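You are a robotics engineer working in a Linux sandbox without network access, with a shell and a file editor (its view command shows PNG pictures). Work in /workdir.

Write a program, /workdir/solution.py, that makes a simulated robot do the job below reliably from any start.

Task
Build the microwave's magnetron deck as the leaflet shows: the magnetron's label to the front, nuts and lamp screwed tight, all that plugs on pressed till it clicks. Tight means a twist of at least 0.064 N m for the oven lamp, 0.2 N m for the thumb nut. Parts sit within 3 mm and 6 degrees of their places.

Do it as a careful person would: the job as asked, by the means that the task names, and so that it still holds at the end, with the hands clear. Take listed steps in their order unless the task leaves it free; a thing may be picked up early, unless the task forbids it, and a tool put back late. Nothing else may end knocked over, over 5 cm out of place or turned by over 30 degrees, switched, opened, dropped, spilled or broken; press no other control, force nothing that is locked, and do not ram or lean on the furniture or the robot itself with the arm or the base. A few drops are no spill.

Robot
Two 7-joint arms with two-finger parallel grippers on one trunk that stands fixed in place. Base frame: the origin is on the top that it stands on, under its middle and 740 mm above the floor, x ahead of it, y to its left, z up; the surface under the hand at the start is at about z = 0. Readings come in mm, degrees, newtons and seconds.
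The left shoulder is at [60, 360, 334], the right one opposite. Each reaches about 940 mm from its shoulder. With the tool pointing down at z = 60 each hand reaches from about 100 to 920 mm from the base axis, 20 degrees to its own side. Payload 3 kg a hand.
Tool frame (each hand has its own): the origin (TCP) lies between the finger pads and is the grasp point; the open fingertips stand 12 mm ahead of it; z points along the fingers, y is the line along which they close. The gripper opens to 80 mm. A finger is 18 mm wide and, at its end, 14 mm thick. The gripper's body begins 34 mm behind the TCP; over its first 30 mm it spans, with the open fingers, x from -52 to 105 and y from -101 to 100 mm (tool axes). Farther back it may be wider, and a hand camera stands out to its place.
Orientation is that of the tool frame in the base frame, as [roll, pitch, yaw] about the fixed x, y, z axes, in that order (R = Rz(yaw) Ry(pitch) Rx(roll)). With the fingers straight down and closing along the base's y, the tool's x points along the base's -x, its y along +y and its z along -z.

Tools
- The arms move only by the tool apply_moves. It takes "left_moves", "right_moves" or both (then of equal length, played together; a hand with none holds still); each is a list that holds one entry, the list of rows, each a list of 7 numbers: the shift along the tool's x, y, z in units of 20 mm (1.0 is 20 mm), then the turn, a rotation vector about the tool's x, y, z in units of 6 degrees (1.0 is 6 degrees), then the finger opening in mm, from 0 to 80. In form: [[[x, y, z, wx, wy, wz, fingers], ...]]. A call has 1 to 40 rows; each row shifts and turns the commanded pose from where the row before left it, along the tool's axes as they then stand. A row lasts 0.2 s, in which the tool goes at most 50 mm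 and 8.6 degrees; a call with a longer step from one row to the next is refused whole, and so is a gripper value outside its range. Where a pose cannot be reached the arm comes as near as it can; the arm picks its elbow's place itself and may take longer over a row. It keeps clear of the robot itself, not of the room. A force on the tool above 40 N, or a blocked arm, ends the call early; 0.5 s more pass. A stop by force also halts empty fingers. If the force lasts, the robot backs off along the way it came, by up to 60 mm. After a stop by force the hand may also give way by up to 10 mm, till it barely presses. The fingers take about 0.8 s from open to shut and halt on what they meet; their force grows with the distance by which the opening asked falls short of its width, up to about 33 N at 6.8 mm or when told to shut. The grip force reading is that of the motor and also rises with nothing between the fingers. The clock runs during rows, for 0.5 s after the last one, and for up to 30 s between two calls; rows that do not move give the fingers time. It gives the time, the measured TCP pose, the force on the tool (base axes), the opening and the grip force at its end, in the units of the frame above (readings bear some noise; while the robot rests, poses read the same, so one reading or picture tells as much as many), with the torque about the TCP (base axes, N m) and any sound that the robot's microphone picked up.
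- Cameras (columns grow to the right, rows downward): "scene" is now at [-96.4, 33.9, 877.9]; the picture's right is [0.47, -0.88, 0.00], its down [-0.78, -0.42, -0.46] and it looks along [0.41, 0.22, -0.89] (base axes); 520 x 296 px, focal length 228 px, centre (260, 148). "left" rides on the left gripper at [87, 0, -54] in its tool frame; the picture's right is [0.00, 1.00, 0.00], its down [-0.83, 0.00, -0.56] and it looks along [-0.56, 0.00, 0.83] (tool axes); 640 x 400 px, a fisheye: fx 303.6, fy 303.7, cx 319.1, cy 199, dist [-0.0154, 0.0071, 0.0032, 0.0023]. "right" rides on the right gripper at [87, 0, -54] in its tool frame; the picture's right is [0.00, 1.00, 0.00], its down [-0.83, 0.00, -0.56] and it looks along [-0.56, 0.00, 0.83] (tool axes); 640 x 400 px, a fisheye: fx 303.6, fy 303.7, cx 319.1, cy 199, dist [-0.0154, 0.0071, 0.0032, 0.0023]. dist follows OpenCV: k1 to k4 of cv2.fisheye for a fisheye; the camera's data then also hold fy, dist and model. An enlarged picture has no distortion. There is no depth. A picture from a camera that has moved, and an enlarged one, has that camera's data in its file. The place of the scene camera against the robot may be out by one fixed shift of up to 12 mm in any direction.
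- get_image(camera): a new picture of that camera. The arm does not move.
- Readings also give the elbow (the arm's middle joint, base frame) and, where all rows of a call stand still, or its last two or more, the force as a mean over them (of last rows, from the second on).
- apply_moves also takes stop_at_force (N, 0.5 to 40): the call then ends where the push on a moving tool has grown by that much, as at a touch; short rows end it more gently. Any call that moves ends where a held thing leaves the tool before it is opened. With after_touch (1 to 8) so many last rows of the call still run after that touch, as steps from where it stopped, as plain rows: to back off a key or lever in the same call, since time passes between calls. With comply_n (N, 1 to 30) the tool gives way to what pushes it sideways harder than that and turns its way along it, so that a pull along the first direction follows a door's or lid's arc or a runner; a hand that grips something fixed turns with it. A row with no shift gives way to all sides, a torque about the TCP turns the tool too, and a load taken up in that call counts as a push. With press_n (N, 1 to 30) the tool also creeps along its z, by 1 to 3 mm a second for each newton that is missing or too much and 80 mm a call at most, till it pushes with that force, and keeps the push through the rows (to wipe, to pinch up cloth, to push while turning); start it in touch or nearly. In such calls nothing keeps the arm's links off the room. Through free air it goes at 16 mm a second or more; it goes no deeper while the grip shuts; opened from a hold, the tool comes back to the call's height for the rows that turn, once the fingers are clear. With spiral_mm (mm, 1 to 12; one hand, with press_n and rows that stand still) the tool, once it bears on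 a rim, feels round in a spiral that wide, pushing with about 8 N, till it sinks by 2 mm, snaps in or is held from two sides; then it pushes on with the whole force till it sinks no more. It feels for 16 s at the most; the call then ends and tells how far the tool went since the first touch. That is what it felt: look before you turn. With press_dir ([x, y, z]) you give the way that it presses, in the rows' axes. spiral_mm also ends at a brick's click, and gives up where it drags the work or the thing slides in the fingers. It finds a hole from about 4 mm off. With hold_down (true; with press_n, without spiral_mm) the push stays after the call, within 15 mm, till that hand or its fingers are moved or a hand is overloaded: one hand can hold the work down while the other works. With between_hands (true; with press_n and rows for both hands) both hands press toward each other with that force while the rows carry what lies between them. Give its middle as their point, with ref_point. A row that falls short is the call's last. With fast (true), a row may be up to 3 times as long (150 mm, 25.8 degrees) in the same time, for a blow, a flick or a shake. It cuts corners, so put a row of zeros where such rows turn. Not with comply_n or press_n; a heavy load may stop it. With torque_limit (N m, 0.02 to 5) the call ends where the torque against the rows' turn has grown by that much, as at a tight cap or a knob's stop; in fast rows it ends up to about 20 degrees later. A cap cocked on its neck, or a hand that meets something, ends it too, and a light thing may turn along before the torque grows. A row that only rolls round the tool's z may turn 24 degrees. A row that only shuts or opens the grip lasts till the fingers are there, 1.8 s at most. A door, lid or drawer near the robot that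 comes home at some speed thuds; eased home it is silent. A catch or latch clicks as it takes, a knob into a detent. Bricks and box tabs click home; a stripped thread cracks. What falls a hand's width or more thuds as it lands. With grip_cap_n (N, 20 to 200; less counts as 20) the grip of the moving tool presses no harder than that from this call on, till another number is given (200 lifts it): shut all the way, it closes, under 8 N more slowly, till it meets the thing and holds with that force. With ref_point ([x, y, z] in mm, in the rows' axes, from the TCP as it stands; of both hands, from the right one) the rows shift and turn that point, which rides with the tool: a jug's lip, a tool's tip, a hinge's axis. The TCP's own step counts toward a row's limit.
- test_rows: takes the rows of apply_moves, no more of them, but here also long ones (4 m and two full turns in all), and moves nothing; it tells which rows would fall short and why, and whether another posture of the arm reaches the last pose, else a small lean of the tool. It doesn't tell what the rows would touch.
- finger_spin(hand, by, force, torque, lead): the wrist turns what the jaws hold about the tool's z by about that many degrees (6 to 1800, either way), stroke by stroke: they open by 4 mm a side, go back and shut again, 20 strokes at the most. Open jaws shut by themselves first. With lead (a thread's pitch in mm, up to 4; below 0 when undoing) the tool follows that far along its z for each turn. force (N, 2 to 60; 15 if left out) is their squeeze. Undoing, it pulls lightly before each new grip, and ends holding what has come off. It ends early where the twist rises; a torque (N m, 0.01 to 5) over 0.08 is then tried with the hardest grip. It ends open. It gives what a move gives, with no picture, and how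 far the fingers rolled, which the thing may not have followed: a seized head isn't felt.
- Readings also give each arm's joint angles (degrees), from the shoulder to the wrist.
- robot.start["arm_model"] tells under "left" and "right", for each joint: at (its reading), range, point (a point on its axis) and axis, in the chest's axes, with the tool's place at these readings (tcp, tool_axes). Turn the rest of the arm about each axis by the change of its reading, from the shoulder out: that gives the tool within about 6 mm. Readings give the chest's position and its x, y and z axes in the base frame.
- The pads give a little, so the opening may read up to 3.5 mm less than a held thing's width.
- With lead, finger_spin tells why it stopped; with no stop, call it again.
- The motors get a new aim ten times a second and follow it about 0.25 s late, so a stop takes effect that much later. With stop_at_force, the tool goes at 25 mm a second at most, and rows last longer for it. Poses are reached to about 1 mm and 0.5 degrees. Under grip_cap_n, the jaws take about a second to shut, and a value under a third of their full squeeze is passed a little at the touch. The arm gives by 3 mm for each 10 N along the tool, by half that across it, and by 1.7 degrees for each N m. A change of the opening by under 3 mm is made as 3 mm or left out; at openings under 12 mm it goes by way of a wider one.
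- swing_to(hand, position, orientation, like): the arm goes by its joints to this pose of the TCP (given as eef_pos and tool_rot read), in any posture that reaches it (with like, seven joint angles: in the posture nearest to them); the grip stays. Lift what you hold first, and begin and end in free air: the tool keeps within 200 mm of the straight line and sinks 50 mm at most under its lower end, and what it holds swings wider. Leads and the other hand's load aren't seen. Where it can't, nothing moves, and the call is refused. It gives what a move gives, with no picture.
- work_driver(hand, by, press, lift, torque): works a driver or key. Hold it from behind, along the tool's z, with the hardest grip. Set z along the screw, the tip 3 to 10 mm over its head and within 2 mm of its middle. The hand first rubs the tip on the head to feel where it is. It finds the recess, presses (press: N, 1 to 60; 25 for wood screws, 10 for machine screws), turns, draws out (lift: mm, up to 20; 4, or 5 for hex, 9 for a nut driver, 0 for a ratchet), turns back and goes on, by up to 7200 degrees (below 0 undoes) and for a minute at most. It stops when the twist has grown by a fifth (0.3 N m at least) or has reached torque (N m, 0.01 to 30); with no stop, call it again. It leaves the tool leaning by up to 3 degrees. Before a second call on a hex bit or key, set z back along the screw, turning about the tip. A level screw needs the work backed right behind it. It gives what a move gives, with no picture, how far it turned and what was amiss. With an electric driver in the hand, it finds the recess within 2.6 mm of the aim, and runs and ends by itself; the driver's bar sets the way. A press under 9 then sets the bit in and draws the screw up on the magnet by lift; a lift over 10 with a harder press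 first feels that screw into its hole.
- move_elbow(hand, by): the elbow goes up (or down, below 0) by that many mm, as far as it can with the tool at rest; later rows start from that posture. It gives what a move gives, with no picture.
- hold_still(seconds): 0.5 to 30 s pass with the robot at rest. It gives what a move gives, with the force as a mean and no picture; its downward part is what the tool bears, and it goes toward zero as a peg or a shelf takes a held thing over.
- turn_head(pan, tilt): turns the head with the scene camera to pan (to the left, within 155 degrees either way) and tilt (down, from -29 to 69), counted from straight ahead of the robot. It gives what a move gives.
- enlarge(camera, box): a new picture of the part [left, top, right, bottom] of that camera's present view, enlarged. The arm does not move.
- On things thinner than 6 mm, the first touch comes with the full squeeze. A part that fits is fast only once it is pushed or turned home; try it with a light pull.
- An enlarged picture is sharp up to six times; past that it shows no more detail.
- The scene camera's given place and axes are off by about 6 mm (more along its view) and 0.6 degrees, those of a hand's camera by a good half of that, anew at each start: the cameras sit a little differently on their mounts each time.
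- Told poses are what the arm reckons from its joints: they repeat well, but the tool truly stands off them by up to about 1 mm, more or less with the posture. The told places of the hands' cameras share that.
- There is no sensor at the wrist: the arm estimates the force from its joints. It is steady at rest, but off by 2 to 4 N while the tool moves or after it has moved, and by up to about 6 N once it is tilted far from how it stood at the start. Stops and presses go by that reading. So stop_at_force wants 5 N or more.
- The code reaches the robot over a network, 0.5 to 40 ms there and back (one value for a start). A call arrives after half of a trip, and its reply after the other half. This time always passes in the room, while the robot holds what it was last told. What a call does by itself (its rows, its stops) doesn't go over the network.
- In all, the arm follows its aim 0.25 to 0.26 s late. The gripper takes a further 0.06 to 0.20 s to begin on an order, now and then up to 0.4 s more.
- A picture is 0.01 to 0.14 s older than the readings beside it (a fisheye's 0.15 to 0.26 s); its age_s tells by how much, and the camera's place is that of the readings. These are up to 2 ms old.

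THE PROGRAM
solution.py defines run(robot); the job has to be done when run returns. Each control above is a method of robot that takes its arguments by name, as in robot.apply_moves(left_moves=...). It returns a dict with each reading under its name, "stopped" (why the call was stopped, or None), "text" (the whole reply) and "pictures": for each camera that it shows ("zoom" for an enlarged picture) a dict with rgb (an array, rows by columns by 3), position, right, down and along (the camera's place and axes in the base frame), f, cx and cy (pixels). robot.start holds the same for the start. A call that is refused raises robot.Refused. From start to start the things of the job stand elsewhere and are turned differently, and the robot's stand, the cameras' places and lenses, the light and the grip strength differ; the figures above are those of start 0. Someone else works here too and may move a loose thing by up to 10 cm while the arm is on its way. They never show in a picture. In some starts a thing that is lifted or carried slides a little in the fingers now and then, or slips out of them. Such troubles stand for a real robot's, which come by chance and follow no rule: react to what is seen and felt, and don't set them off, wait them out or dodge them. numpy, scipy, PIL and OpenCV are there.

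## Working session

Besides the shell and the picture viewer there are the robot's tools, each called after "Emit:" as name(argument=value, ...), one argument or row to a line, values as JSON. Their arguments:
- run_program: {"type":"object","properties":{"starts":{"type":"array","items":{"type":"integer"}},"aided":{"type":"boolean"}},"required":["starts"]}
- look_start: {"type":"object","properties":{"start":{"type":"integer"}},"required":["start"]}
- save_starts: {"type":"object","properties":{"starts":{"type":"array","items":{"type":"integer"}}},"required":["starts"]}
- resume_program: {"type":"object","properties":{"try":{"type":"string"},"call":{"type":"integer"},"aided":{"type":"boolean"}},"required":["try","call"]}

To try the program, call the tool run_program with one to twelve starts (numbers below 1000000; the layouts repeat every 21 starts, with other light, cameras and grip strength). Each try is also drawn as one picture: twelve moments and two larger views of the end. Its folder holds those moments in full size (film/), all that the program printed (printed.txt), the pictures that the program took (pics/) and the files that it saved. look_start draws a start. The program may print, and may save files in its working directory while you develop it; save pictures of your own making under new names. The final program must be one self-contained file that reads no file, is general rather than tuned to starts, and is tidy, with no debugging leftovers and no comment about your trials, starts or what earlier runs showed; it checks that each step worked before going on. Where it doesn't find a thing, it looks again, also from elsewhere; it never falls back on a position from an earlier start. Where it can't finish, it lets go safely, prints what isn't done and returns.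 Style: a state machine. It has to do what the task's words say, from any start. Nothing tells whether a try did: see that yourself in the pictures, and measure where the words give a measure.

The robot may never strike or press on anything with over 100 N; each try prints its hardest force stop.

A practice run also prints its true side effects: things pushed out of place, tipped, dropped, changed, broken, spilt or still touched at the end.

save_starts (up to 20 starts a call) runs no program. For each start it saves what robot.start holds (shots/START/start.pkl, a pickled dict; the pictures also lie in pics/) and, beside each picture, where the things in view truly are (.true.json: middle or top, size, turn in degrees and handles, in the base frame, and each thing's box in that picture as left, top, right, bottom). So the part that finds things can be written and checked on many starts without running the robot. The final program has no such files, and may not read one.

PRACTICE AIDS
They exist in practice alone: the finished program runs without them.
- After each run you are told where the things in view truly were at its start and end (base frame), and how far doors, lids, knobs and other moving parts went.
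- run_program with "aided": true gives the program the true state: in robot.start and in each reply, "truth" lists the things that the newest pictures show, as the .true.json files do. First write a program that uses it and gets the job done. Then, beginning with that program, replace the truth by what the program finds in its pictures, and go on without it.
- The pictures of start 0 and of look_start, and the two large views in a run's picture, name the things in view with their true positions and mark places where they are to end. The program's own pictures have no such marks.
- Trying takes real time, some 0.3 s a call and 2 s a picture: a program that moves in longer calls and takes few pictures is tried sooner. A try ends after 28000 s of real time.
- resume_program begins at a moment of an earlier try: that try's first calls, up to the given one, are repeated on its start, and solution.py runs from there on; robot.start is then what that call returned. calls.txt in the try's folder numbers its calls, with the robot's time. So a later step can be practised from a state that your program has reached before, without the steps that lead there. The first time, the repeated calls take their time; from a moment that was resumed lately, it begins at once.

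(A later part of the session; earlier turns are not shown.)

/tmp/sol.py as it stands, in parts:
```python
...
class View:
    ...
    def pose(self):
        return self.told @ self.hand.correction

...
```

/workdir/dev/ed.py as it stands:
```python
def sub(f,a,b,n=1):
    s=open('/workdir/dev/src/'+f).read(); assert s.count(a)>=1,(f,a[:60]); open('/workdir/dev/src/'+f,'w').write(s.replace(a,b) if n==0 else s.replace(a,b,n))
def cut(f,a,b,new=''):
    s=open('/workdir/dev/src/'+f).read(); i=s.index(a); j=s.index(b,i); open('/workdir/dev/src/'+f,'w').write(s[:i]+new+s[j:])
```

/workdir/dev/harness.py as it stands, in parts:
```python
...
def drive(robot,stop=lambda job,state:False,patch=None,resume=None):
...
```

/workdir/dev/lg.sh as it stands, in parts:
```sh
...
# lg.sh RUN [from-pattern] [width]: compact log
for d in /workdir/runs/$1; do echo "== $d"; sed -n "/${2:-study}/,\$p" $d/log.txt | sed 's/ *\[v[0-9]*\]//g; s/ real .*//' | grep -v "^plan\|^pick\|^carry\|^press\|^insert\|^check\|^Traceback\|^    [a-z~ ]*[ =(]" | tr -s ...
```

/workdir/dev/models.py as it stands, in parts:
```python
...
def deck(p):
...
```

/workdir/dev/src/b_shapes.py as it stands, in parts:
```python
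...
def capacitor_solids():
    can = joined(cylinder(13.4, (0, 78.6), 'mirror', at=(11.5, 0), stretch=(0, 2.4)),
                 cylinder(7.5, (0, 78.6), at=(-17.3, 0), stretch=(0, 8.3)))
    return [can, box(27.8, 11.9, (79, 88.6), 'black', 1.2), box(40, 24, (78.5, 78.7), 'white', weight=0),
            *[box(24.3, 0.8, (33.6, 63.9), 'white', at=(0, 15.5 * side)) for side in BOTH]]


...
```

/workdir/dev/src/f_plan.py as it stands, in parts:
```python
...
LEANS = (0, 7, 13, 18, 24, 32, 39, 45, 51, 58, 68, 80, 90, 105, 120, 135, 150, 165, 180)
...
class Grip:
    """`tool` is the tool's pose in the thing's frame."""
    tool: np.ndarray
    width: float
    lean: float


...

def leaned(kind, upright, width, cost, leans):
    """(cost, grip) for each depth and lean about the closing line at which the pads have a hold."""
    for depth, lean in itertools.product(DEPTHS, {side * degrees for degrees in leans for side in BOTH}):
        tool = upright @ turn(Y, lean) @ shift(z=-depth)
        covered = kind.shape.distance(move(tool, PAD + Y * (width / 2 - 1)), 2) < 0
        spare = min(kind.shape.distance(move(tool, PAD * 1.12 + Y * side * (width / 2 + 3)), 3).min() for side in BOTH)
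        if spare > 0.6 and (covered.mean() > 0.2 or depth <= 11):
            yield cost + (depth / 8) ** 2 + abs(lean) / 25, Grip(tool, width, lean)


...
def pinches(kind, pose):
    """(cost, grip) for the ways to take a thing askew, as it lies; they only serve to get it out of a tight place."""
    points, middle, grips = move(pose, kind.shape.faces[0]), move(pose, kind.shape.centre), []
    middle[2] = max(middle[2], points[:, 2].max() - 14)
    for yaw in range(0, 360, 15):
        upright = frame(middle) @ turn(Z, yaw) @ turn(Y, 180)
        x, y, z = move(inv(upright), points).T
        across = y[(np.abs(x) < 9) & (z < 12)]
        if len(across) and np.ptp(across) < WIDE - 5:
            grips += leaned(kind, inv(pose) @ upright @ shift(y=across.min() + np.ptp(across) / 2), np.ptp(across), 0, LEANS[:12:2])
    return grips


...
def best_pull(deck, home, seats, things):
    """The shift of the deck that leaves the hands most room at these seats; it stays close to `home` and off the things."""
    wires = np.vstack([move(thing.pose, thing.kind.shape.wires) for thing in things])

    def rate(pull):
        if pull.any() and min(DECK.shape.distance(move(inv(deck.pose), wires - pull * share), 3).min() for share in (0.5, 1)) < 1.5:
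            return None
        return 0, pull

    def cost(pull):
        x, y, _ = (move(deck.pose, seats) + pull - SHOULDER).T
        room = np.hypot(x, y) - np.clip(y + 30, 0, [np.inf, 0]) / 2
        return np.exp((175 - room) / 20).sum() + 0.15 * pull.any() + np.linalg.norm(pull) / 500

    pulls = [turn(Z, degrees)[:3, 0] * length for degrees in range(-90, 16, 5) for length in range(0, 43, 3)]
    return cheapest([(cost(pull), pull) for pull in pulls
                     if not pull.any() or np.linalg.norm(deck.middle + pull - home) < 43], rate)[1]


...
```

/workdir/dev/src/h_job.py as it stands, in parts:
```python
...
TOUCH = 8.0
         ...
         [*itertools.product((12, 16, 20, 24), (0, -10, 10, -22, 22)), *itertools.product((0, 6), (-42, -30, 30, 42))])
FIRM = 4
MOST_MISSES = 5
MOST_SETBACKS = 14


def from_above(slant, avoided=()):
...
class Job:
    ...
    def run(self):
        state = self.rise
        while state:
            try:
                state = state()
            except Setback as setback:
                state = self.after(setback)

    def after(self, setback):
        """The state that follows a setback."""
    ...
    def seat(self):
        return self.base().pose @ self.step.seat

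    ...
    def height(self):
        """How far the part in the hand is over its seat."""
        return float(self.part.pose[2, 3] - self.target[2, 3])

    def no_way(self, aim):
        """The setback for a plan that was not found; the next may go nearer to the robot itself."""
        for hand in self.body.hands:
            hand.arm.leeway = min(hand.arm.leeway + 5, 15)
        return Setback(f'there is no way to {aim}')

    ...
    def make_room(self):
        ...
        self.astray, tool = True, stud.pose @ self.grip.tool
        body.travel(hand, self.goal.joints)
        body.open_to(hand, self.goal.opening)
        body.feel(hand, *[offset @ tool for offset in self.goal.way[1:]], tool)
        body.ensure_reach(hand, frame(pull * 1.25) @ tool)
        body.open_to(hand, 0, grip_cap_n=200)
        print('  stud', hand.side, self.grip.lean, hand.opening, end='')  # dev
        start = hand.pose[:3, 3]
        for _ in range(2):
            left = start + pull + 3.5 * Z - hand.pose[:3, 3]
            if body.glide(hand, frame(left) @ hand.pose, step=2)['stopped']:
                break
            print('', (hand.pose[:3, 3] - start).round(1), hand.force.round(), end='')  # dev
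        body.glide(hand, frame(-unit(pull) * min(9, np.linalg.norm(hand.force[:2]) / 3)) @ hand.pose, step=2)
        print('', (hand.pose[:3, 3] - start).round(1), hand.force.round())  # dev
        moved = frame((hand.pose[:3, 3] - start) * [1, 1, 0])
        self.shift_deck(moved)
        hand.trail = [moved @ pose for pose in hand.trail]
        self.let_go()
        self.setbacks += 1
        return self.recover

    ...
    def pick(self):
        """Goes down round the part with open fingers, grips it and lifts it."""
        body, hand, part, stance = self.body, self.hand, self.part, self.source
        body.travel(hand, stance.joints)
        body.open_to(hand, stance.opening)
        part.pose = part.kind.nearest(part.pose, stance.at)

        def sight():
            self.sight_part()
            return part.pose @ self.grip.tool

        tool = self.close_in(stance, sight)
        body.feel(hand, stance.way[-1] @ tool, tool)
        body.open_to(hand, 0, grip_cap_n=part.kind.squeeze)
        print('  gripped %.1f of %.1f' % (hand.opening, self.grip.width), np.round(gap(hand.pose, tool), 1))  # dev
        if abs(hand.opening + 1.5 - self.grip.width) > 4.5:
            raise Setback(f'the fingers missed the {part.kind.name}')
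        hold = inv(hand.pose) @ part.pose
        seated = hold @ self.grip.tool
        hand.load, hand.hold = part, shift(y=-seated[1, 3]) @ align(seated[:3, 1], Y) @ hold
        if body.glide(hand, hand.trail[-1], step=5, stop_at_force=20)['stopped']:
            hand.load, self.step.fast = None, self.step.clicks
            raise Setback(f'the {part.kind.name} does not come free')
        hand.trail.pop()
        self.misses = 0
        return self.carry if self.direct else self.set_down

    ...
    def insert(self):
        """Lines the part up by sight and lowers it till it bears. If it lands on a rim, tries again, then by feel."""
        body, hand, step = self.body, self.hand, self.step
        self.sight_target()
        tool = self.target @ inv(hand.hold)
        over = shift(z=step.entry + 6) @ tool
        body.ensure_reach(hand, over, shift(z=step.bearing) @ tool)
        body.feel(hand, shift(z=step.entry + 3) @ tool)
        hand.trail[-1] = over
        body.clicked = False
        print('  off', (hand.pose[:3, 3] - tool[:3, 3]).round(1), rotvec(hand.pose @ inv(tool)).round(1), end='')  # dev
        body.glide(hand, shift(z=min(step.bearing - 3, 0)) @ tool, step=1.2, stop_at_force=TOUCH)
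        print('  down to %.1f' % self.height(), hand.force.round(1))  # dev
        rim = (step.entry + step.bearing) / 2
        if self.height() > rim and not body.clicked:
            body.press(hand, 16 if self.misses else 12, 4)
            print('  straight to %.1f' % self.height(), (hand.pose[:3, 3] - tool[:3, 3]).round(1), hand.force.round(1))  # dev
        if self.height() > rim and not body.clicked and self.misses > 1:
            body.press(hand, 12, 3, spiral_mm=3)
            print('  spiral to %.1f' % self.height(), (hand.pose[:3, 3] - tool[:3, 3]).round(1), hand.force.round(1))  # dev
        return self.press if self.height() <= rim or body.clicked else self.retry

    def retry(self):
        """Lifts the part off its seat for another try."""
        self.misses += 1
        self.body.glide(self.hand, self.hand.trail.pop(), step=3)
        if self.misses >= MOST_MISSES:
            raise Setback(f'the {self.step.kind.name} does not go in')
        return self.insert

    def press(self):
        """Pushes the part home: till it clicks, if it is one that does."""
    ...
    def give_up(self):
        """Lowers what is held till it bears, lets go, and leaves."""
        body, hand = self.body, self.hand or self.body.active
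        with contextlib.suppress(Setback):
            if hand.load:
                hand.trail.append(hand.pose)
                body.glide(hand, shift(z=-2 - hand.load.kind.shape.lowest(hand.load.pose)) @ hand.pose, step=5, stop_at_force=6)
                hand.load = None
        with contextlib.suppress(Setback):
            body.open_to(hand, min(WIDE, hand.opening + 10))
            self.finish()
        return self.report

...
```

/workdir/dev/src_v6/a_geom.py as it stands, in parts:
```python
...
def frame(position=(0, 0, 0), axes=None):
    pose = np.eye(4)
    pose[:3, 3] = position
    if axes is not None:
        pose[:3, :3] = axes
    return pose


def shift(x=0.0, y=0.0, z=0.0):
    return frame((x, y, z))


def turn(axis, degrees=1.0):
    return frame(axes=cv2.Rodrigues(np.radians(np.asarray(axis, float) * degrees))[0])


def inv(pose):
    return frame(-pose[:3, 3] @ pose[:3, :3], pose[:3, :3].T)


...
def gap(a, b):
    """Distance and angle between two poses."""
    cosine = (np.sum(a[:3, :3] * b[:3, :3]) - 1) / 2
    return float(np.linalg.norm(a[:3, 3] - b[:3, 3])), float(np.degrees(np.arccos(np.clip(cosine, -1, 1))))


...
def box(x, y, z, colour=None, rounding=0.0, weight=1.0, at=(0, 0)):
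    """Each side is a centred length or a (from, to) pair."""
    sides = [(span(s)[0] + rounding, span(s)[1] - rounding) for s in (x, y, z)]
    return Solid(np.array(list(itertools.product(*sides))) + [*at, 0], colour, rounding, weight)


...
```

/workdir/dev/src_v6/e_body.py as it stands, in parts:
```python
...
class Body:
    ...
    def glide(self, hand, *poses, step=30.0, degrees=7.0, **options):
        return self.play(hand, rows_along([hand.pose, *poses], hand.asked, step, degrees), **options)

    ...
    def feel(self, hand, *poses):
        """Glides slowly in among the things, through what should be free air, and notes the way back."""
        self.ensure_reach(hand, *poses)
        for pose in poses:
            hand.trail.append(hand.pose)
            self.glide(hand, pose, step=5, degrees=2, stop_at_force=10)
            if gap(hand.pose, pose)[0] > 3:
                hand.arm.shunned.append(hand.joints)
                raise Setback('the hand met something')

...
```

```bash
cd /workdir/dev; cp -r src src_v7; cat > /tmp/e1.py <<'EOF'
import sys; sys.path.insert(0,'/workdir/dev')
from ed import *
sub('b_shapes.py',"box(27.8, 11.9, (79, 88.6), 'black', 1.2), box(40, 24, (78.5, 78.7), 'white', weight=0),",
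    "box(27.8, 11.9, (79, 88.6), 'black', 1.2, weight=3), box(40, 24, (78.5, 78.7), 'white', weight=0),")
sub('h_job.py',"FIRM = 4\n","DABS = [turn(Z, degrees)[:3, 0] * radius for radius, count in ((1.2, 6), (2.2, 8))\n        for degrees in np.linspace(0, 360, count, endpoint=False)]\nFIRM = 4\n")
cut('h_job.py',"        body.glide(hand, shift(z=min(step.bearing - 3, 0)) @ tool, step=1.2","    def retry(self):",'''        self.lower(tool)
        if self.on_rim():
            body.press(hand, 16 if self.misses else 12, 4)
            print('  straight to %.1f' % self.height(), (hand.pose[:3, 3] - tool[:3, 3]).round(1), hand.force.round(1))  # dev
        if self.on_rim() and self.misses in (2, 4):
            body.press(hand, 12, 3, spiral_mm=3)
            print('  spiral to %.1f' % self.height(), (hand.pose[:3, 3] - tool[:3, 3]).round(1), hand.force.round(1))  # dev
        if not self.on_rim():
            return self.press
        return self.grope if self.misses % 2 else self.retry

    def grope(self):
        """Dabs the part down round about its target, in wider and wider rings, till it sinks."""
        hand = self.hand
        tool, top = self.target @ inv(hand.hold), max(self.height(), self.step.entry) + 2.5
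        for offset in DABS:
            self.body.glide(hand, shift(z=top - self.height()) @ hand.pose, frame(offset + top * Z) @ tool, step=3)
            self.lower(frame(offset) @ tool)
            if not self.on_rim():
                return self.press
        return self.retry

''')
sub('h_job.py','''    def no_way(self, aim):''','''    def lower(self, tool):
        """Lowers the part gently toward this pose of the tool, till it bears."""
        self.body.glide(self.hand, shift(z=min(self.step.bearing - 3, 0)) @ tool, step=1.2, stop_at_force=TOUCH)
        print('  down to %.1f' % self.height(), (self.part.pose - self.target)[:2, 3].round(1), self.hand.force.round(1))  # dev

    def on_rim(self):
        """Whether the lowered part has landed on the rim of its seat."""
        return self.height() > (self.step.entry + self.step.bearing) / 2 and not self.body.clicked

    def no_way(self, aim):''')
sub('f_plan.py','''    """`tool` is the tool's pose in the thing's frame."""
    tool: np.ndarray
    width: float
    lean: float
''','''    """`tool` is the tool's pose in the thing's frame. `give` is by how much the width may shrink as the thing turns square."""
    tool: np.ndarray
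    width: float
    lean: float
    give: float = 0.0
''')
sub('f_plan.py',"def leaned(kind, upright, width, cost, leans):","def leaned(kind, upright, width, cost, leans, give=0.0):")
sub('f_plan.py',"Grip(tool, width, lean)\n","Grip(tool, width, lean, give)\n")
sub('f_plan.py',"""            grips += leaned(kind, inv(pose) @ upright @ shift(y=across.min() + np.ptp(across) / 2), np.ptp(across), 0, LEANS[:12:2])
""","""            centred, width = inv(pose) @ upright @ shift(y=across.min() + np.ptp(across) / 2), np.ptp(across)
            grips += leaned(kind, centred, width, 0, LEANS[:12:2], 0.3 * width)
""")
sub('h_job.py',"        if abs(hand.opening + 1.5 - self.grip.width) > 4.5:\n","        if not -4.5 - self.grip.give < hand.opening + 1.5 - self.grip.width < 4.5:\n")
sub('e_body.py','''            self.glide(hand, pose, step=5, degrees=2, stop_at_force=10)
            if gap(hand.pose, pose)[0] > 3:
                hand.arm.shunned''','''            for _ in range(2):
                self.glide(hand, pose, step=5, degrees=2, stop_at_force=10)
                if gap(hand.pose, pose)[0] < 3:
                    break
            else:
                hand.arm.shunned''')
sub('f_plan.py',"for length in range(0, 43, 3)]","for length in range(0, 41, 4)]")
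sub('f_plan.py',"np.linalg.norm(deck.middle + pull - home) < 43]","np.linalg.norm(deck.middle + pull - home) < 41]")
EOF
python3 /tmp/e1.py; grep -n "^def box" -A12 src/a_geom.py; cd /workdir/runs; grep -B6 -A3 "met something" 029_start{31,45,57,39}/log.txt | cut -c1-200 | grep -v "^--" | head -70
```

```text
109:def box(x, y, z, colour=None, rounding=0.0, weight=1.0, at=(0, 0)):
110-    """Each side is a centred length or a (from, to) pair."""
111-    sides = [(span(s)[0] + rounding, span(s)[1] - rounding) for s in (x, y, z)]
112-    return Solid(np.array(list(itertools.product(*sides))) + [*at, 0], colour, rounding, weight)
113-
114-
115-def lathe(profile, colour=None, at=(0, 0), weight=1.0, stretch=(0, 0), scale=(1, 1), pose=np.eye(4)):
116-    """A convex profile of (radius, z) turned about z; `stretch` pulls the quarters apart into a rounded oblong."""
117-    def points(count):
118-        around = (np.arange(count) + 0.5) * 2 * np.pi / count
119-        ring = np.column_stack([np.cos(around), np.sin(around)])
120-        grow = 1 / np.cos(np.pi / count) ** 0.7
121-        return move(pose, np.vstack([np.column_stack([ring * r * grow * scale + np.sign(ring) * stretch + at,
029_start31/log.txt-  plan 6.8 left lean 0 width 10 direct True open 24 24 way 2 2
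029_start31/log.txt-pick 14 fuse t=2309.10 real 4381 cpu 309
029_start31/log.txt-  [v179]  part 0.70 share 0.99 [-0.5  0.2  0.1] [0.5 0.1]
029_start31/log.txt-  [v180]  part 0.71 share 0.99 [ 0. -0. -0.] [0. 0.]
029_start31/log.txt-  TRUE [479. -35.  21.] yaw -90.0 tilt 9 mine [0.7 0.1 0.5] 
029_start31/log.txt-  at [479.5 -34.4  45.3] [0.3 2.3 1.1]
029_start31/log.txt:SETBACK the hand met something
029_start31/log.txt-recover 14 fuse t=2324.10 real 4394 cpu 309
029_start31/log.txt-study 14 fuse t=2327.10 real 4396 cpu 309
029_start31/log.txt-  [v181]  [v182]  study 0.72 [0.5 0.4] [480. -35.  22.] [-0.   -0.01  1.  ]
029_start45/log.txt-  plan 6.8 left lean 0 width 10 direct True open 24 24 way 2 2
029_start45/log.txt-pick 14 fuse t=2143.90 real 3889 cpu 304
029_start45/log.txt-  [v162]  part 0.71 share 1.00 [ 0.4  0.3 -0.1] [0.5 0.1]
029_start45/log.txt-  [v163]  part 0.70 share 1.00 [-0.   0.2 -0. ] [0.2 0.1]
029_start45/log.txt-  TRUE [479.  65.  21.] yaw -90.0 tilt 9 mine [ 0.2 -0.2 -0.2] 
029_start45/log.txt-  at [479.5  65.3  30. ] [-1.1 -0.3  2.7]
029_start45/log.txt:SETBACK the hand met something
029_start45/log.txt-recover 14 fuse t=2159.90 real 3903 cpu 305
029_start45/log.txt-study 14 fuse t=2163.10 real 3905 cpu 305
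029_start45/log.txt-  [v164]  [v165]  study 0.73 [0.7 0.3] [479.  65.  21.] [-0.01 -0.03  1.  ]
029_start45/log.txt-  [v180]  [v181]  study 0.71 [1.6 2.9] [639. -59.   9.] [-0.01 -0.01  1.  ]
029_start45/log.txt-plan 16 boot t=2309.60 real 4107 cpu 329
029_start45/log.txt-  plan 3.8 right lean 0 width 20 direct True open 34 34 way 3 2
029_start45/log.txt-pick 16 boot t=2309.60 real 4108 cpu 330
029_start45/log.txt-  [v182]  part 0.71 share 1.00 [ 0.  -0.5 -0.4] [0.6 0.2]
029_start45/log.txt-  at [636. -60.  35.] [1.4 0.8 0.9]
029_start45/log.txt:SETBACK the hand met something
029_start45/log.txt-recover 16 boot t=2343.10 real 4132 cpu 330
029_start45/log.txt-study 16 boot t=2356.50 real 4140 cpu 330
029_start45/log.txt-  [v183]  [v184]  study 0.71 [1.2 0.5] [640. -58.   9.] [-0. -0.  1.]
029_start57/log.txt-plan 10 cutout t=1969.90 real 3765 cpu 244
029_start57/log.txt-  plan 9.5 left lean 68 width 19 direct True open 33 33 way 3 2
029_start57/log.txt-pick 10 cutout t=1969.90 real 3766 cpu 245
029_start57/log.txt-  [v123]  part 0.00 share 0.00
029_start57/log.txt-  TRUE [580. 459.  10.] yaw -155.0 tilt 90 mine [-0.3  0.   0.2] 
029_start57/log.txt-  at [578.3 458.1  35.7] [2.2 0.5 3. ]
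029_start57/log.txt:SETBACK the hand met something
029_start57/log.txt-recover 10 cutout t=2004.80 real 3803 cpu 245
029_start57/log.txt-study 10 cutout t=2018.80 real 3819 cpu 245
029_start57/log.txt-  [v124]  [v125]  study 0.55 [0.5 1. ] [579. 459.  10.] [ 1.   -0.02 -0.  ]
029_start39/log.txt-plan 10 cutout t=2230.70 real 4227 cpu 305
029_start39/log.txt-  plan 20.7 left lean 24 width 27.016392614344795 direct False open 41 41 way 5 2
029_start39/log.txt-pick 10 cutout t=2230.70 real 4250 cpu 325
029_start39/log.txt-  [v136]  part 0.47 share 1.00 [ 0.6 -0.2 -0.9] [1.1 0.8]
029_start39/log.txt-  TRUE [686. 516.  10.] yaw -2.0 tilt 90 mine [ 1.2  0.8 -0.3] 
029_start39/log.txt-  at [675.1 576.4  71.3] [ 0.  -0.4  0.6]
029_start39/log.txt:SETBACK the hand met something
029_start39/log.txt-recover 10 cutout t=2282.50 real 4310 cpu 326
029_start39/log.txt-study 10 cutout t=2295.60 real 4326 cpu 326
029_start39/log.txt-  [v137]  [v138]  study 0.50 [0.5 0.8] [687. 517.  10.] [-0.86 -0.5   0.09]
029_start39/log.txt-plan 10 cutout t=2308.50 real 4351 cpu 329
029_start39/log.txt-  plan 23.1 left lean 24 width 27.015987428165545 direct False open 41 41 way 5 2
029_start39/log.txt-pick 10 cutout t=2308.50 real 4374 cpu 349
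029_start39/log.txt-  [v139]  part 0.45 share 1.00 [ 0.6 -0.1 -1.1] [1.3 0.7]
029_start39/log.txt-  TRUE [686. 516.  10.] yaw -2.0 tilt 90 mine [ 1.3  0.9 -0.5] 
029_start39/log.txt-  at [668.7 575.4  70.7] [-0.3 -0.4  0.7]
029_start39/log.txt:SETBACK the hand met something
029_start39/log.txt-recover 10 cutout t=2359.60 real 4415 cpu 350
029_start39/log.txt-study 10 cutout t=2372.70 real 4423 cpu 350
029_start39/log.txt-  [v140]  [v141]  study 0.50 [1.3 0.4] [688. 517.   8.] [-0.84 -0.53  0.08]
029_start39/log.txt-plan 10 cutout t=2385.50 real 4441 cpu 354
029_start39/log.txt-  plan 27.4 left lean 39 width 27.024334459013744 direct False open 41 41 way 4 2
029_start39/log.txt-pick 10 cutout t=2385.50 real 4480 cpu 375
029_start39/log.txt-  [v142]  part 0.48 share 1.00 [-0.6 -1.  -0.9] [1.5 4.5]
029_start39/log.txt-  TRUE [686. 516.  10.] yaw -2.0 tilt 90 mine [ 1.3  0.3 -0.4] 
029_start39/log.txt-  at [673.3 578.6 103. ] [-0.7 -0.1 -0.3]
029_start39/log.txt:SETBACK the hand met something
029_start39/log.txt-recover 10 cutout t=2437.20 real 4508 cpu 376
029_start39/log.txt-study 10 cutout t=2449.70 real 4516 cpu 376
029_start39/log.txt-  [v143]  [v144]  study 0.49 [1.1 5.1] [687. 517.   9.] [-0.7  -0.71  0.09]
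```

```bash
cd /workdir/dev; cat > /tmp/e2.py <<'EOF'
import sys; sys.path.insert(0,'/workdir/dev')
from ed import *
sub('h_job.py',"MOST_SETBACKS = 14\n","MOST_SETBACKS = 14\nTROUBLES = (Setback, ArithmeticError, LookupError, ValueError)\n")
sub('h_job.py',"            except Setback as setback:\n                state = self.after(setback)","            except TROUBLES as setback:\n                state = self.after(setback)")
sub('h_job.py',"contextlib.suppress(Setback)","contextlib.suppress(*TROUBLES)",0)
EOF
python3 /tmp/e2.py; cat > /workdir/solution.py <<'EOF'
import sys,os; sys.path.insert(0,'/workdir/dev'); import harness
ORD={51:[13,15,16],35:[12,15,16],53:[15,16],57:[15,16],59:[15,16],45:[15,16]}
def run(robot):
    k=int(os.getcwd().split('start')[-1]); harness.drive(robot, patch=lambda j: setattr(j,'steps',[j.steps[i] for i in ORD[k]]))
EOF
python3 -c "
import sys; sys.path.insert(0,'/workdir/dev'); import harness; print(len(harness.DABS))"
```

```text
14
```

Emit:
run_program(
  starts=[51,35,53,57,59,45],
  aided=true,
)

```text
start 51: the program ran to its end; ended at 407 s after 247 calls; force stops 0; side effects: none; picture: runs/030_start51/film.png
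truly, at the start (base frame, mm): magnetron deck middle [307.0, 279.0, 30.0], turned -92.0 degrees; mesh gasket middle [478.0, 370.0, 19.0], turned -90.0 degrees; magnetron middle [308.0, 555.0, 65.0], turned -90.0 degrees; fan motor middle [154.0, -174.0, 27.0], turned 169.0 degrees; capacitor middle [285.0, -290.0, 45.0], turned -61.0 degrees; rubber grommet middle [430.0, -216.0, 6.0], turned 61.0 degrees; rubber grommet middle [415.0, -24.0, 6.0], turned 117.0 degrees; thumb nut middle [306.0, -109.0, 16.0], turned -87.0 degrees; thumb nut middle [309.0, -165.0, 16.0], turned -87.0 degrees; thumb nut middle [379.0, -118.0, 16.0], turned 81.0 degrees; thumb nut middle [369.0, -162.0, 16.0], turned -87.0 degrees; thermal cutout middle [508.0, 680.0, 10.0], turned -75.0 degrees; filter box lid middle [478.0, 445.0, 20.0], turned -90.0 degrees; blower wheel middle [405.0, 662.0, 14.0], turned -97.0 degrees; cartridge fuse middle [479.0, 65.0, 21.0], turned -90.0 degrees; power relay middle [90.0, 230.0, 14.0], turned -11.0 degrees
truly, at the end (base frame, mm): magnetron deck middle [336.0, 254.0, 30.0], turned -93.0 degrees; mesh gasket middle [478.0, 370.0, 19.0], turned -90.0 degrees; magnetron middle [308.0, 555.0, 65.0], turned -90.0 degrees; fan motor middle [154.0, -174.0, 27.0], turned 169.0 degrees; capacitor middle [388.0, 87.0, 57.0], turned -94.0 degrees; rubber grommet middle [415.0, -24.0, 6.0], turned 117.0 degrees; thermal cutout middle [508.0, 680.0, 10.0], turned -75.0 degrees; filter box lid middle [478.0, 445.0, 20.0], turned -90.0 degrees; blower wheel middle [405.0, 662.0, 14.0], turned -97.0 degrees; cartridge fuse middle [479.0, 65.0, 21.0], turned -90.0 degrees; power relay middle [323.0, 89.0, 36.0], turned 87.0 degrees; terminal boot middle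 [388.0, 87.0, 102.0], turned -93.0 degrees; oven lamp middle [478.0, 570.0, 35.0], turned -90.0 degrees; wednesday label roll middle [18.0, -1022.0, 34.0], turned 90.0 degrees; friday label roll middle [18.0, -1078.0, 34.0], turned 90.0 degrees; knob rest middle [198.0, -1050.0, 6.0], turned -90.0 degrees

start 35: the program ran to its end; ended at 367 s after 239 calls; force stops 0; side effects: none; picture: runs/030_start35/film.png
truly, at the start (base frame, mm): magnetron deck middle [269.0, 99.0, 30.0], turned -88.0 degrees; mesh gasket middle [428.0, 220.0, 19.0], turned -90.0 degrees; magnetron middle [264.0, 408.0, 65.0], turned -93.0 degrees; fan motor middle [273.0, -163.0, 27.0], turned -91.0 degrees; air duct middle [400.0, 530.0, 50.0], turned 174.0 degrees; capacitor middle [502.0, -201.0, 45.0], turned -128.0 degrees; thumb nut middle [253.0, -290.0, 16.0], turned -63.0 degrees; thumb nut middle [279.0, -340.0, 16.0], turned -63.0 degrees; thumb nut middle [307.0, -263.0, 16.0], turned -63.0 degrees; thumb nut middle [326.0, -333.0, 16.0], turned -102.0 degrees; thermal cutout middle [413.0, 330.0, 18.0], turned 160.0 degrees; filter box lid middle [518.0, 427.0, 12.0], turned -157.0 degrees; blower wheel middle [27.0, 222.0, 14.0], turned -110.0 degrees; cartridge fuse middle [429.0, -85.0, 21.0], turned -90.0 degrees; power relay middle [115.0, -6.0, 14.0], turned 36.0 degrees; terminal boot middle [406.0, -338.0, 10.0], turned 45.0 degrees
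truly, at the end (base frame, mm): magnetron deck middle [286.0, 86.0, 30.0], turned -89.0 degrees; mesh gasket middle [428.0, 220.0, 19.0], turned -90.0 degrees; magnetron middle [264.0, 408.0, 65.0], turned -93.0 degrees; fan motor middle [273.0, -162.0, 27.0], turned -91.0 degrees; air duct middle [400.0, 530.0, 50.0], turned 174.0 degrees; capacitor middle [349.0, -78.0, 57.0], turned -89.0 degrees; thumb nut middle [253.0, -290.0, 16.0], turned -63.0 degrees; thumb nut middle [279.0, -340.0, 16.0], turned -63.0 degrees; thumb nut middle [307.0, -263.0, 16.0], turned -63.0 degrees; thumb nut middle [326.0, -333.0, 16.0], turned -102.0 degrees; thermal cutout middle [413.0, 330.0, 18.0], turned 160.0 degrees; filter box lid middle [518.0, 427.0, 12.0], turned -157.0 degrees; blower wheel middle [273.0, -162.0, 53.0], turned -20.0 degrees; cartridge fuse middle [429.0, -85.0, 21.0], turned -90.0 degrees; power relay middle [115.0, -6.0, 14.0], turned 36.0 degrees; terminal boot middle [349.0, -78.0, 102.0], turned 92.0 degrees

start 53: the program ran to its end; ended at 450 s after 277 calls; force stops 0; side effects: none; picture: runs/030_start53/film.png
truly, at the start (base frame, mm): magnetron deck middle [269.0, 69.0, 30.0], turned -95.0 degrees; mesh gasket middle [478.0, 170.0, 19.0], turned -90.0 degrees; magnetron middle [319.0, 363.0, 65.0], turned -84.0 degrees; fan motor middle [308.0, -224.0, 27.0], turned -103.0 degrees; air duct middle [411.0, 541.0, 50.0], turned 95.0 degrees; capacitor middle [458.0, -410.0, 16.0], turned 169.0 degrees; thumb nut middle [325.0, -330.0, 16.0], turned -101.0 degrees; thumb nut middle [313.0, -399.0, 16.0], turned -157.0 degrees; thumb nut middle [384.0, -342.0, 16.0], turned -101.0 degrees; thumb nut middle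 [373.0, -396.0, 16.0], turned -101.0 degrees; thermal cutout middle [646.0, 333.0, 10.0], turned -48.0 degrees; filter box lid middle [478.0, 245.0, 20.0], turned -90.0 degrees; cartridge fuse middle [472.0, -154.0, 21.0], turned -91.0 degrees; power relay middle [558.0, -283.0, 14.0], turned -85.0 degrees; terminal boot middle [483.0, 11.0, 10.0], turned 119.0 degrees; oven lamp middle [478.0, 370.0, 35.0], turned -90.0 degrees
truly, at the end (base frame, mm): magnetron deck middle [301.0, 45.0, 30.0], turned -95.0 degrees; mesh gasket middle [478.0, 170.0, 19.0], turned -90.0 degrees; magnetron middle [319.0, 363.0, 65.0], turned -84.0 degrees; fan motor middle [308.0, -224.0, 27.0], turned -103.0 degrees; air duct middle [411.0, 541.0, 50.0], turned 95.0 degrees; capacitor middle [346.0, -125.0, 57.0], turned -95.0 degrees; thermal cutout middle [646.0, 333.0, 10.0], turned -48.0 degrees; filter box lid middle [478.0, 245.0, 20.0], turned -90.0 degrees; cartridge fuse middle [472.0, -154.0, 21.0], turned -91.0 degrees; power relay middle [558.0, -283.0, 14.0], turned -85.0 degrees; terminal boot middle [346.0, -125.0, 102.0], turned 85.0 degrees; oven lamp middle [478.0, 370.0, 35.0], turned -90.0 degrees

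start 57: the program ran to its end; ended at 328 s after 186 calls; force stops 0; side effects: none; picture: runs/030_start57/film.png
truly, at the start (base frame, mm): magnetron deck middle [298.0, 147.0, 30.0], turned -91.0 degrees; mesh gasket middle [476.0, 255.0, 19.0], turned -87.0 degrees; magnetron middle [270.0, 455.0, 65.0], turned -92.0 degrees; fan motor middle [255.0, -153.0, 27.0], turned -92.0 degrees; air duct middle [307.0, 608.0, 50.0], turned -46.0 degrees; capacitor middle [630.0, -210.0, 45.0], turned 29.0 degrees; rubber grommet middle [544.0, -213.0, 6.0], turned 168.0 degrees; rubber grommet middle [93.0, 90.0, 6.0], turned 136.0 degrees; thumb nut middle [294.0, -235.0, 16.0], turned -91.0 degrees; thumb nut middle [300.0, -308.0, 16.0], turned -124.0 degrees; thumb nut middle [354.0, -236.0, 16.0], turned -91.0 degrees; thumb nut middle [353.0, -292.0, 16.0], turned -91.0 degrees; thermal cutout middle [580.0, 459.0, 10.0], turned -155.0 degrees; filter box lid middle [463.0, 151.0, 12.0], turned -148.0 degrees; blower wheel middle [109.0, 555.0, 14.0], turned 167.0 degrees; cartridge fuse middle [466.0, -49.0, 21.0], turned -89.0 degrees
truly, at the end (base frame, mm): magnetron deck middle [316.0, 115.0, 30.0], turned -93.0 degrees; mesh gasket middle [476.0, 255.0, 19.0], turned -87.0 degrees; magnetron middle [270.0, 455.0, 65.0], turned -92.0 degrees; fan motor middle [255.0, -153.0, 27.0], turned -92.0 degrees; air duct middle [307.0, 608.0, 50.0], turned -46.0 degrees; capacitor middle [366.0, -53.0, 57.0], turned -94.0 degrees; rubber grommet middle [544.0, -213.0, 6.0], turned 168.0 degrees; rubber grommet middle [93.0, 90.0, 6.0], turned 136.0 degrees; thumb nut middle [300.0, -308.0, 16.0], turned -124.0 degrees; thumb nut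 middle [354.0, -236.0, 16.0], turned -91.0 degrees; thumb nut middle [353.0, -292.0, 16.0], turned -91.0 degrees; thermal cutout middle [580.0, 459.0, 10.0], turned -155.0 degrees; filter box lid middle [463.0, 151.0, 12.0], turned -148.0 degrees; blower wheel middle [109.0, 555.0, 14.0], turned 167.0 degrees; cartridge fuse middle [466.0, -49.0, 21.0], turned -89.0 degrees; power relay middle [438.0, -109.0, 22.0], turned -86.0 degrees

start 59: the program ran to its end; ended at 340 s after 206 calls; force stops 0; side effects: none; picture: runs/030_start59/film.png
truly, at the start (base frame, mm): magnetron deck middle [313.0, 266.0, 30.0], turned -90.0 degrees; mesh gasket middle [478.0, 370.0, 19.0], turned -90.0 degrees; magnetron middle [330.0, 554.0, 65.0], turned -81.0 degrees; fan motor middle [271.0, -29.0, 27.0], turned -91.0 degrees; air duct middle [431.0, 753.0, 50.0], turned 173.0 degrees; capacitor middle [512.0, 1.0, 53.0], turned 25.0 degrees; rubber grommet middle [419.0, -168.0, 6.0], turned 126.0 degrees; thumb nut middle [286.0, -92.0, 16.0], turned 65.0 degrees; thumb nut middle [295.0, -183.0, 16.0], turned 30.0 degrees; thumb nut middle [341.0, -99.0, 16.0], turned -80.0 degrees; thumb nut middle [351.0, -155.0, 16.0], turned -80.0 degrees; thermal cutout middle [588.0, 494.0, 10.0], turned -21.0 degrees; filter box lid middle [472.0, 272.0, 12.0], turned -28.0 degrees; blower wheel middle [121.0, 555.0, 14.0], turned 136.0 degrees; cartridge fuse middle [479.0, 65.0, 21.0], turned -90.0 degrees; power relay middle [142.0, 164.0, 14.0], turned -15.0 degrees
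truly, at the end (base frame, mm): magnetron deck middle [327.0, 231.0, 30.0], turned -93.0 degrees; mesh gasket middle [478.0, 370.0, 19.0], turned -90.0 degrees; magnetron middle [330.0, 554.0, 65.0], turned -81.0 degrees; fan motor middle [271.0, -29.0, 27.0], turned -91.0 degrees; air duct middle [431.0, 753.0, 50.0], turned 173.0 degrees; capacitor middle [378.0, 63.0, 57.0], turned -93.0 degrees; rubber grommet middle [419.0, -168.0, 6.0], turned 126.0 degrees; thumb nut middle [286.0, -92.0, 16.0], turned 65.0 degrees; thumb nut middle [295.0, -183.0, 16.0], turned 30.0 degrees; thermal cutout middle [588.0, 494.0, 10.0], turned -21.0 degrees; filter box lid middle [472.0, 272.0, 12.0], turned -28.0 degrees; blower wheel middle [121.0, 555.0, 14.0], turned 136.0 degrees; cartridge fuse middle [479.0, 65.0, 21.0], turned -90.0 degrees; power relay middle [142.0, 164.0, 14.0], turned -15.0 degrees; terminal boot middle [378.0, 63.0, 102.0], turned -92.0 degrees; oven lamp middle [492.0, 534.0, 20.0], turned 135.0 degrees

start 45: the program ran to its end; ended at 352 s after 200 calls; force stops 0; side effects: none; picture: runs/030_start45/film.png
truly, at the start (base frame, mm): magnetron deck middle [306.0, 274.0, 30.0], turned -91.0 degrees; mesh gasket middle [480.0, 365.0, 19.0], turned -89.0 degrees; magnetron middle [321.0, 594.0, 65.0], turned -100.0 degrees; fan motor middle [119.0, 80.0, 27.0], turned 6.0 degrees; air duct middle [327.0, 767.0, 50.0], turned 160.0 degrees; capacitor middle [495.0, -55.0, 53.0], turned -121.0 degrees; rubber grommet middle [269.0, -253.0, 6.0], turned -25.0 degrees; rubber grommet middle [573.0, -140.0, 6.0], turned 40.0 degrees; thumb nut middle [296.0, -109.0, 16.0], turned -91.0 degrees; thumb nut middle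 [295.0, -165.0, 16.0], turned -91.0 degrees; thumb nut middle [356.0, -110.0, 16.0], turned -91.0 degrees; thumb nut middle [355.0, -166.0, 16.0], turned -91.0 degrees; thermal cutout middle [447.0, 200.0, 10.0], turned 82.0 degrees; filter box lid middle [467.0, 616.0, 17.0], turned 2.0 degrees; blower wheel middle [83.0, 553.0, 14.0], turned -27.0 degrees; cartridge fuse middle [479.0, 65.0, 21.0], turned -90.0 degrees
truly, at the end (base frame, mm): magnetron deck middle [334.0, 245.0, 30.0], turned -93.0 degrees; mesh gasket middle [480.0, 365.0, 19.0], turned -89.0 degrees; magnetron middle [321.0, 594.0, 65.0], turned -100.0 degrees; fan motor middle [119.0, 80.0, 27.0], turned 6.0 degrees; air duct middle [327.0, 767.0, 50.0], turned 160.0 degrees; capacitor middle [386.0, 78.0, 57.0], turned -93.0 degrees; rubber grommet middle [269.0, -253.0, 6.0], turned -25.0 degrees; thumb nut middle [296.0, -109.0, 16.0], turned -91.0 degrees; thumb nut middle [295.0, -165.0, 16.0], turned -91.0 degrees; thumb nut middle [356.0, -110.0, 16.0], turned -91.0 degrees; thumb nut middle [355.0, -166.0, 16.0], turned -91.0 degrees; thermal cutout middle [447.0, 200.0, 10.0], turned 82.0 degrees; filter box lid middle [467.0, 616.0, 17.0], turned 2.0 degrees; blower wheel middle [83.0, 553.0, 14.0], turned -27.0 degrees; cartridge fuse middle [479.0, 65.0, 21.0], turned -90.0 degrees; power relay middle [429.0, -132.0, 14.0], turned -54.0 degrees
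```

```bash
cd /workdir/runs; for s in 51 35 53 57 59 45; do echo == $s; grep -E "^(insert|grope|press|check|SETBACK|plan |The|Not|Trace)|down to|verdict|straight|spiral" 030_start$s/log.txt | sed 's/real.*//' | cut -c1-130 | tr '\n' '|' | sed 's/|  */ /g' | tr '|' '\n' | cut -c1-330; done
```

```text
== 51
plan 0 relay t=202.60 
insert 0 relay t=248.10  off [-0.8  0.2 11.1] [ 0.2 -0.  -0.2]  down to 9.4 [-0.2  1.1] [ 0.2  2.1 -0.4] straight to 9.5 [-0.3  1.1  9.4] [-0.9  0.5 11.1]
insert 0 relay t=254.10  off [ 0.5 -0.5 11.8] [-0.1  0.1  0.1]  down to 7.5 [ 0.6 -0.6] [-0.1 -0.2  0.6] straight to 4.7 [ 0.4 -0.3  4.6] [-1.8 -2.4 13.7]
press 0 relay t=259.90 
check 0 relay t=264.90  verdict [ 0.8 -0.2  0.7] [ 0.8 -0.8 -0. ] True
plan 1 capacitor t=284.40 
insert 1 capacitor t=323.90  off [ 0.1 -0.4 25.1] [-0.2 -0.1  0.1]  down to 0.0 [-0.   0.2] [-2.9 -0.9  1.6]
press 1 capacitor t=331.30 
check 1 capacitor t=334.20  verdict [-2.5  0.2 -0.1] [ 0.1  2.  -0.7] False
plan 2 boot t=351.80 
insert 2 boot t=386.60  off [ 0.2 -0.1 13.4] [ 0.2  0.  -0.2]  down to 1.6 [ 0.1 -0. ] [1.7 0.8 0.2]
press 2 boot t=391.70 
check 2 boot t=397.20  verdict [1.3 0.3 0.1] [ 0.2 -0.3  0.6] True
The magnetron deck is built.
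== 35
plan 0 wheel t=186.10 
insert 0 wheel t=225.10  off [-0.2  0.8 17.1] [-0.1 -0.1  0.2]  down to 1.6 [0.1 0.5] [ 0.4  1.6 -0.6]
press 0 wheel t=231.20 
check 0 wheel t=236.20  verdict [-0.1 -0.2  0.2] [0.2 0.1 0. ] True
plan 1 capacitor t=256.20 
insert 1 capacitor t=285.10  off [ 0.2  0.6 24.9] [0.1 0.2 0.1]  down to 20.6 [ 0.5 -0.1] [-3.1 -0.6 -1. ] straight to 17.0 [ 0.3 -0.1 17. ] [ 0.  -1.2 -1.6]
insert 1 capacitor t=292.20  off [ 0.4 -0.1 25.2] [0.2 0.  0. ]  down to 0.3 [-0.2 -0.8] [-1.   0.   0.9]
press 1 capacitor t=300.30 
check 1 capacitor t=303.10  verdict [ 1.9 -0.5  0.4] [-0.1 -1.5  0.3] False
plan 2 boot t=321.50 
insert 2 boot t=341.30  off [ 0.9  0.1 13.1] [-0.2  0.3  0.4]  down to 9.5 [0.6 0.2] [ 1.   1.5 -0.3] straight to 9.6 [1.4 0.4 9.6] [-2.  -2.9 10.7]
insert 2 boot t=347.50  off [-0.2 -0.1 12.9] [-0.2  0.3 -0.2]  down to 8.1 [-0.1  0.8] [ 0.5 -0.5 -1.4] straight to -0.4 [ 1.   0.7 -0.4] [-5.7 -4.8 17.3]
press 2 boot t=353.00 
check 2 boot t=355.90  verdict [-1.5  0.1  0.3] [-0.  -0.4  0.1] True
The magnetron deck is built.
== 53
plan 0 capacitor t=190.30 
insert 0 capacitor t=227.10  off [ 0.1  0.5 25.1] [-0.1 -0.4  0.3]  down to 1.0 [-0.8  0.5] [ 0.  -0.9  2.8]
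press 0 capacitor t=234.60 
check 0 capacitor t=237.40  verdict [-0.1 -0.   1.1] [ 0.1 -0.1 -0.6] False
plan 1 boot t=262.00 
SETBACK the boot is not where it was
SETBACK the boot is not where it was
plan 1 boot t=310.00 
insert 1 boot t=342.30  off [ 0.2  0.5 13.1] [-0.2 -0.2 -0.4]  down to 10.1 [ 0.4 -0.6] [1.3 0.7 1.7] straight to 10.1 [ 0.5 -0.6 10.1] [ 0.   1.4 12.2]
insert 1 boot t=348.60  off [ 0.2  0.4 12.8] [ 0.1  0.  -0. ]  down to 10.2 [0.1 0.4] [0.  0.1 1.2] straight to 10.1 [ 0.2  0.1 10.1] [-0.7  2.7 13.6]
grope 1 boot t=354.10  down to 10.1 [ 0.6 -0.4] [-0.5  0.   2.1] down to 10.1 [0.8 1.1] [-0.8 -0.3  2.2] down to 10.1 [-0.6  1.4] [-0.2  0.2  1. ] down to 9.5 [-1.2 -0.3] [-0.3  0.8  0.2] down to 10.1 [-0.6 -1.4] [1.1 0.8 0.6] down to 10.2 [ 0.5 -0.5] [ 1.  -0.6  1.3] down to 10.2 [ 2.4 -0.1] [0.6 0.1 0.1] down to 10.1 [1.4 1.7]
insert 1 boot t=394.10  off [-0.  -0.6 12.9] [-0.1  0.5 -0.1]  down to 10.1 [ 0.2 -0. ] [-0.4  1.2  1.9] straight to 10.1 [ 0.4 -0.3 10.1] [-3.   6.1 16.2] spiral to 10.2 [-0.1 -2.2 10.2] [-3.4 -0.8  8.2]
insert 1 boot t=417.70  off [-0.   0.8 13.5] [ 0.  -0.1 -0. ]  down to 10.4 [-0.3 -0.1] [-0.4  0.7  0.9] straight to 10.4 [-0.2 -0.4 10.4] [-1.4  5.4 14.7]
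grope 1 boot t=423.30  down to 10.5 [ 0.6 -0.7] [-0.7  1.1  2. ] down to 10.4 [0.8 2.1] [0.2 1.4 0.5] down to 10.4 [-0.4  0.9] [-0.4  1.9 -0.2] down to 2.9 [-0.9 -0.7] [-0.4  1.3  3.3]
press 1 boot t=434.90 
check 1 boot t=440.40  verdict [-0.   0.3  0. ] [-0.3  0.2  0.1] True
The magnetron deck is built.
== 57
plan 0 capacitor t=203.90 
insert 0 capacitor t=251.80  off [ 0.4  0.6 24.5] [-0.2  0.1 -0.1]  down to 1.1 [ 0.4 -0. ] [-0.6 -1.   0. ]
press 0 capacitor t=259.70 
check 0 capacitor t=262.60  verdict [-1.1  0.3  0.5] [ 0.   1.  -0.2] False
plan 1 boot t=285.00 
insert 1 boot t=306.60  off [ 0.6  0.7 13.1] [-0.1 -0.  -0. ]  down to 1.8 [0.5 0.1] [-0.5 -0.8  2.9]
press 1 boot t=311.90 
check 1 boot t=317.40  verdict [-0.5  0.1  0.3] [-0.1 -0.3  0.3] True
The magnetron deck is built.
== 59
plan 0 capacitor t=200.30 
insert 0 capacitor t=229.50  off [-0.8 -0.1 24.5] [-0.1 -0.1 -0.2]  down to 0.3 [-0.1 -0.4] [-1.  -1.3  0.6]
press 0 capacitor t=237.30 
check 0 capacitor t=240.50  verdict [-2.3 -0.1  0.1] [ 0.   1.7 -0.3] False
plan 1 boot t=260.80 
insert 1 boot t=296.70  off [-0.9 -0.2 13.2] [-0.4  0.  -0. ]  down to 10.6 [ 0.5 -0.4] [ 0.9 -0.6  0.2] straight to 10.6 [ 0.8 -0.1 10.6] [-1.2 -2.3 11.3]
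insert 1 boot t=302.90  off [-0.2  1.1 12.8] [-0.2 -0.  -0.1]  down to 10.6 [-0.  1.] [ 0.2 -0.8 -0.6] straight to 10.4 [ 0.2  1.2 10.4] [-0.9 -3.1 15.5]
grope 1 boot t=308.70  down to 10.5 [0.8 0. ] [ 1.  -0.4  0.5] down to 10.4 [0.3 1. ] [ 2.3 -0.9  0. ] down to 10.5 [-0.1  1. ] [ 2.7 -1.9 -1. ] down to 10.4 [-1.3 -0.2] [ 2.  -0.9 -1.5] down to 10.5 [-0.4 -0.2] [ 1.2 -0.7 -1.1] down to 2.9 [ 0.5 -0.4] [1.6 0.3 0.5]
press 1 boot t=326.00 
check 1 boot t=330.90  verdict [ 0.2 -0.4  0.9] [0.1 0.  1.3] True
The magnetron deck is built.
== 45
plan 0 capacitor t=195.80 
insert 0 capacitor t=233.30  off [ 0.1  0.7 25. ] [-0.1  0.2 -0. ]  down to 19.8 [ 0.1 -0.4] [ 1.6  1.4 -0.5] straight to 8.5 [-0.2  0.2  8.5] [ 1.4 -0.9 -0.1]
press 0 capacitor t=239.20 
check 0 capacitor t=244.60  verdict [ 2.3 -0.1  0.4] [ 0.1 -1.9  0.2] False
plan 1 boot t=263.10 
insert 1 boot t=324.10  off [-0.1 -0.2 13.3] [ 0.1  0.1 -0.2]  down to 9.6 [ 0.5 -0.2] [1.5 0.3 0. ] straight to 9.6 [ 0.9 -0.1  9.6] [ 0.1 -1.2 10.6]
insert 1 boot t=330.40  off [-0.1  0.6 12.9] [0.  0.1 0.6]  down to 1.6 [0.5 0.4] [0.8 0.5 1.5]
press 1 boot t=335.80 
check 1 boot t=341.40  verdict [-1.6 -0.2  2.3] [-0.1 -0.2  0.7] True
The magnetron deck is built.
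```

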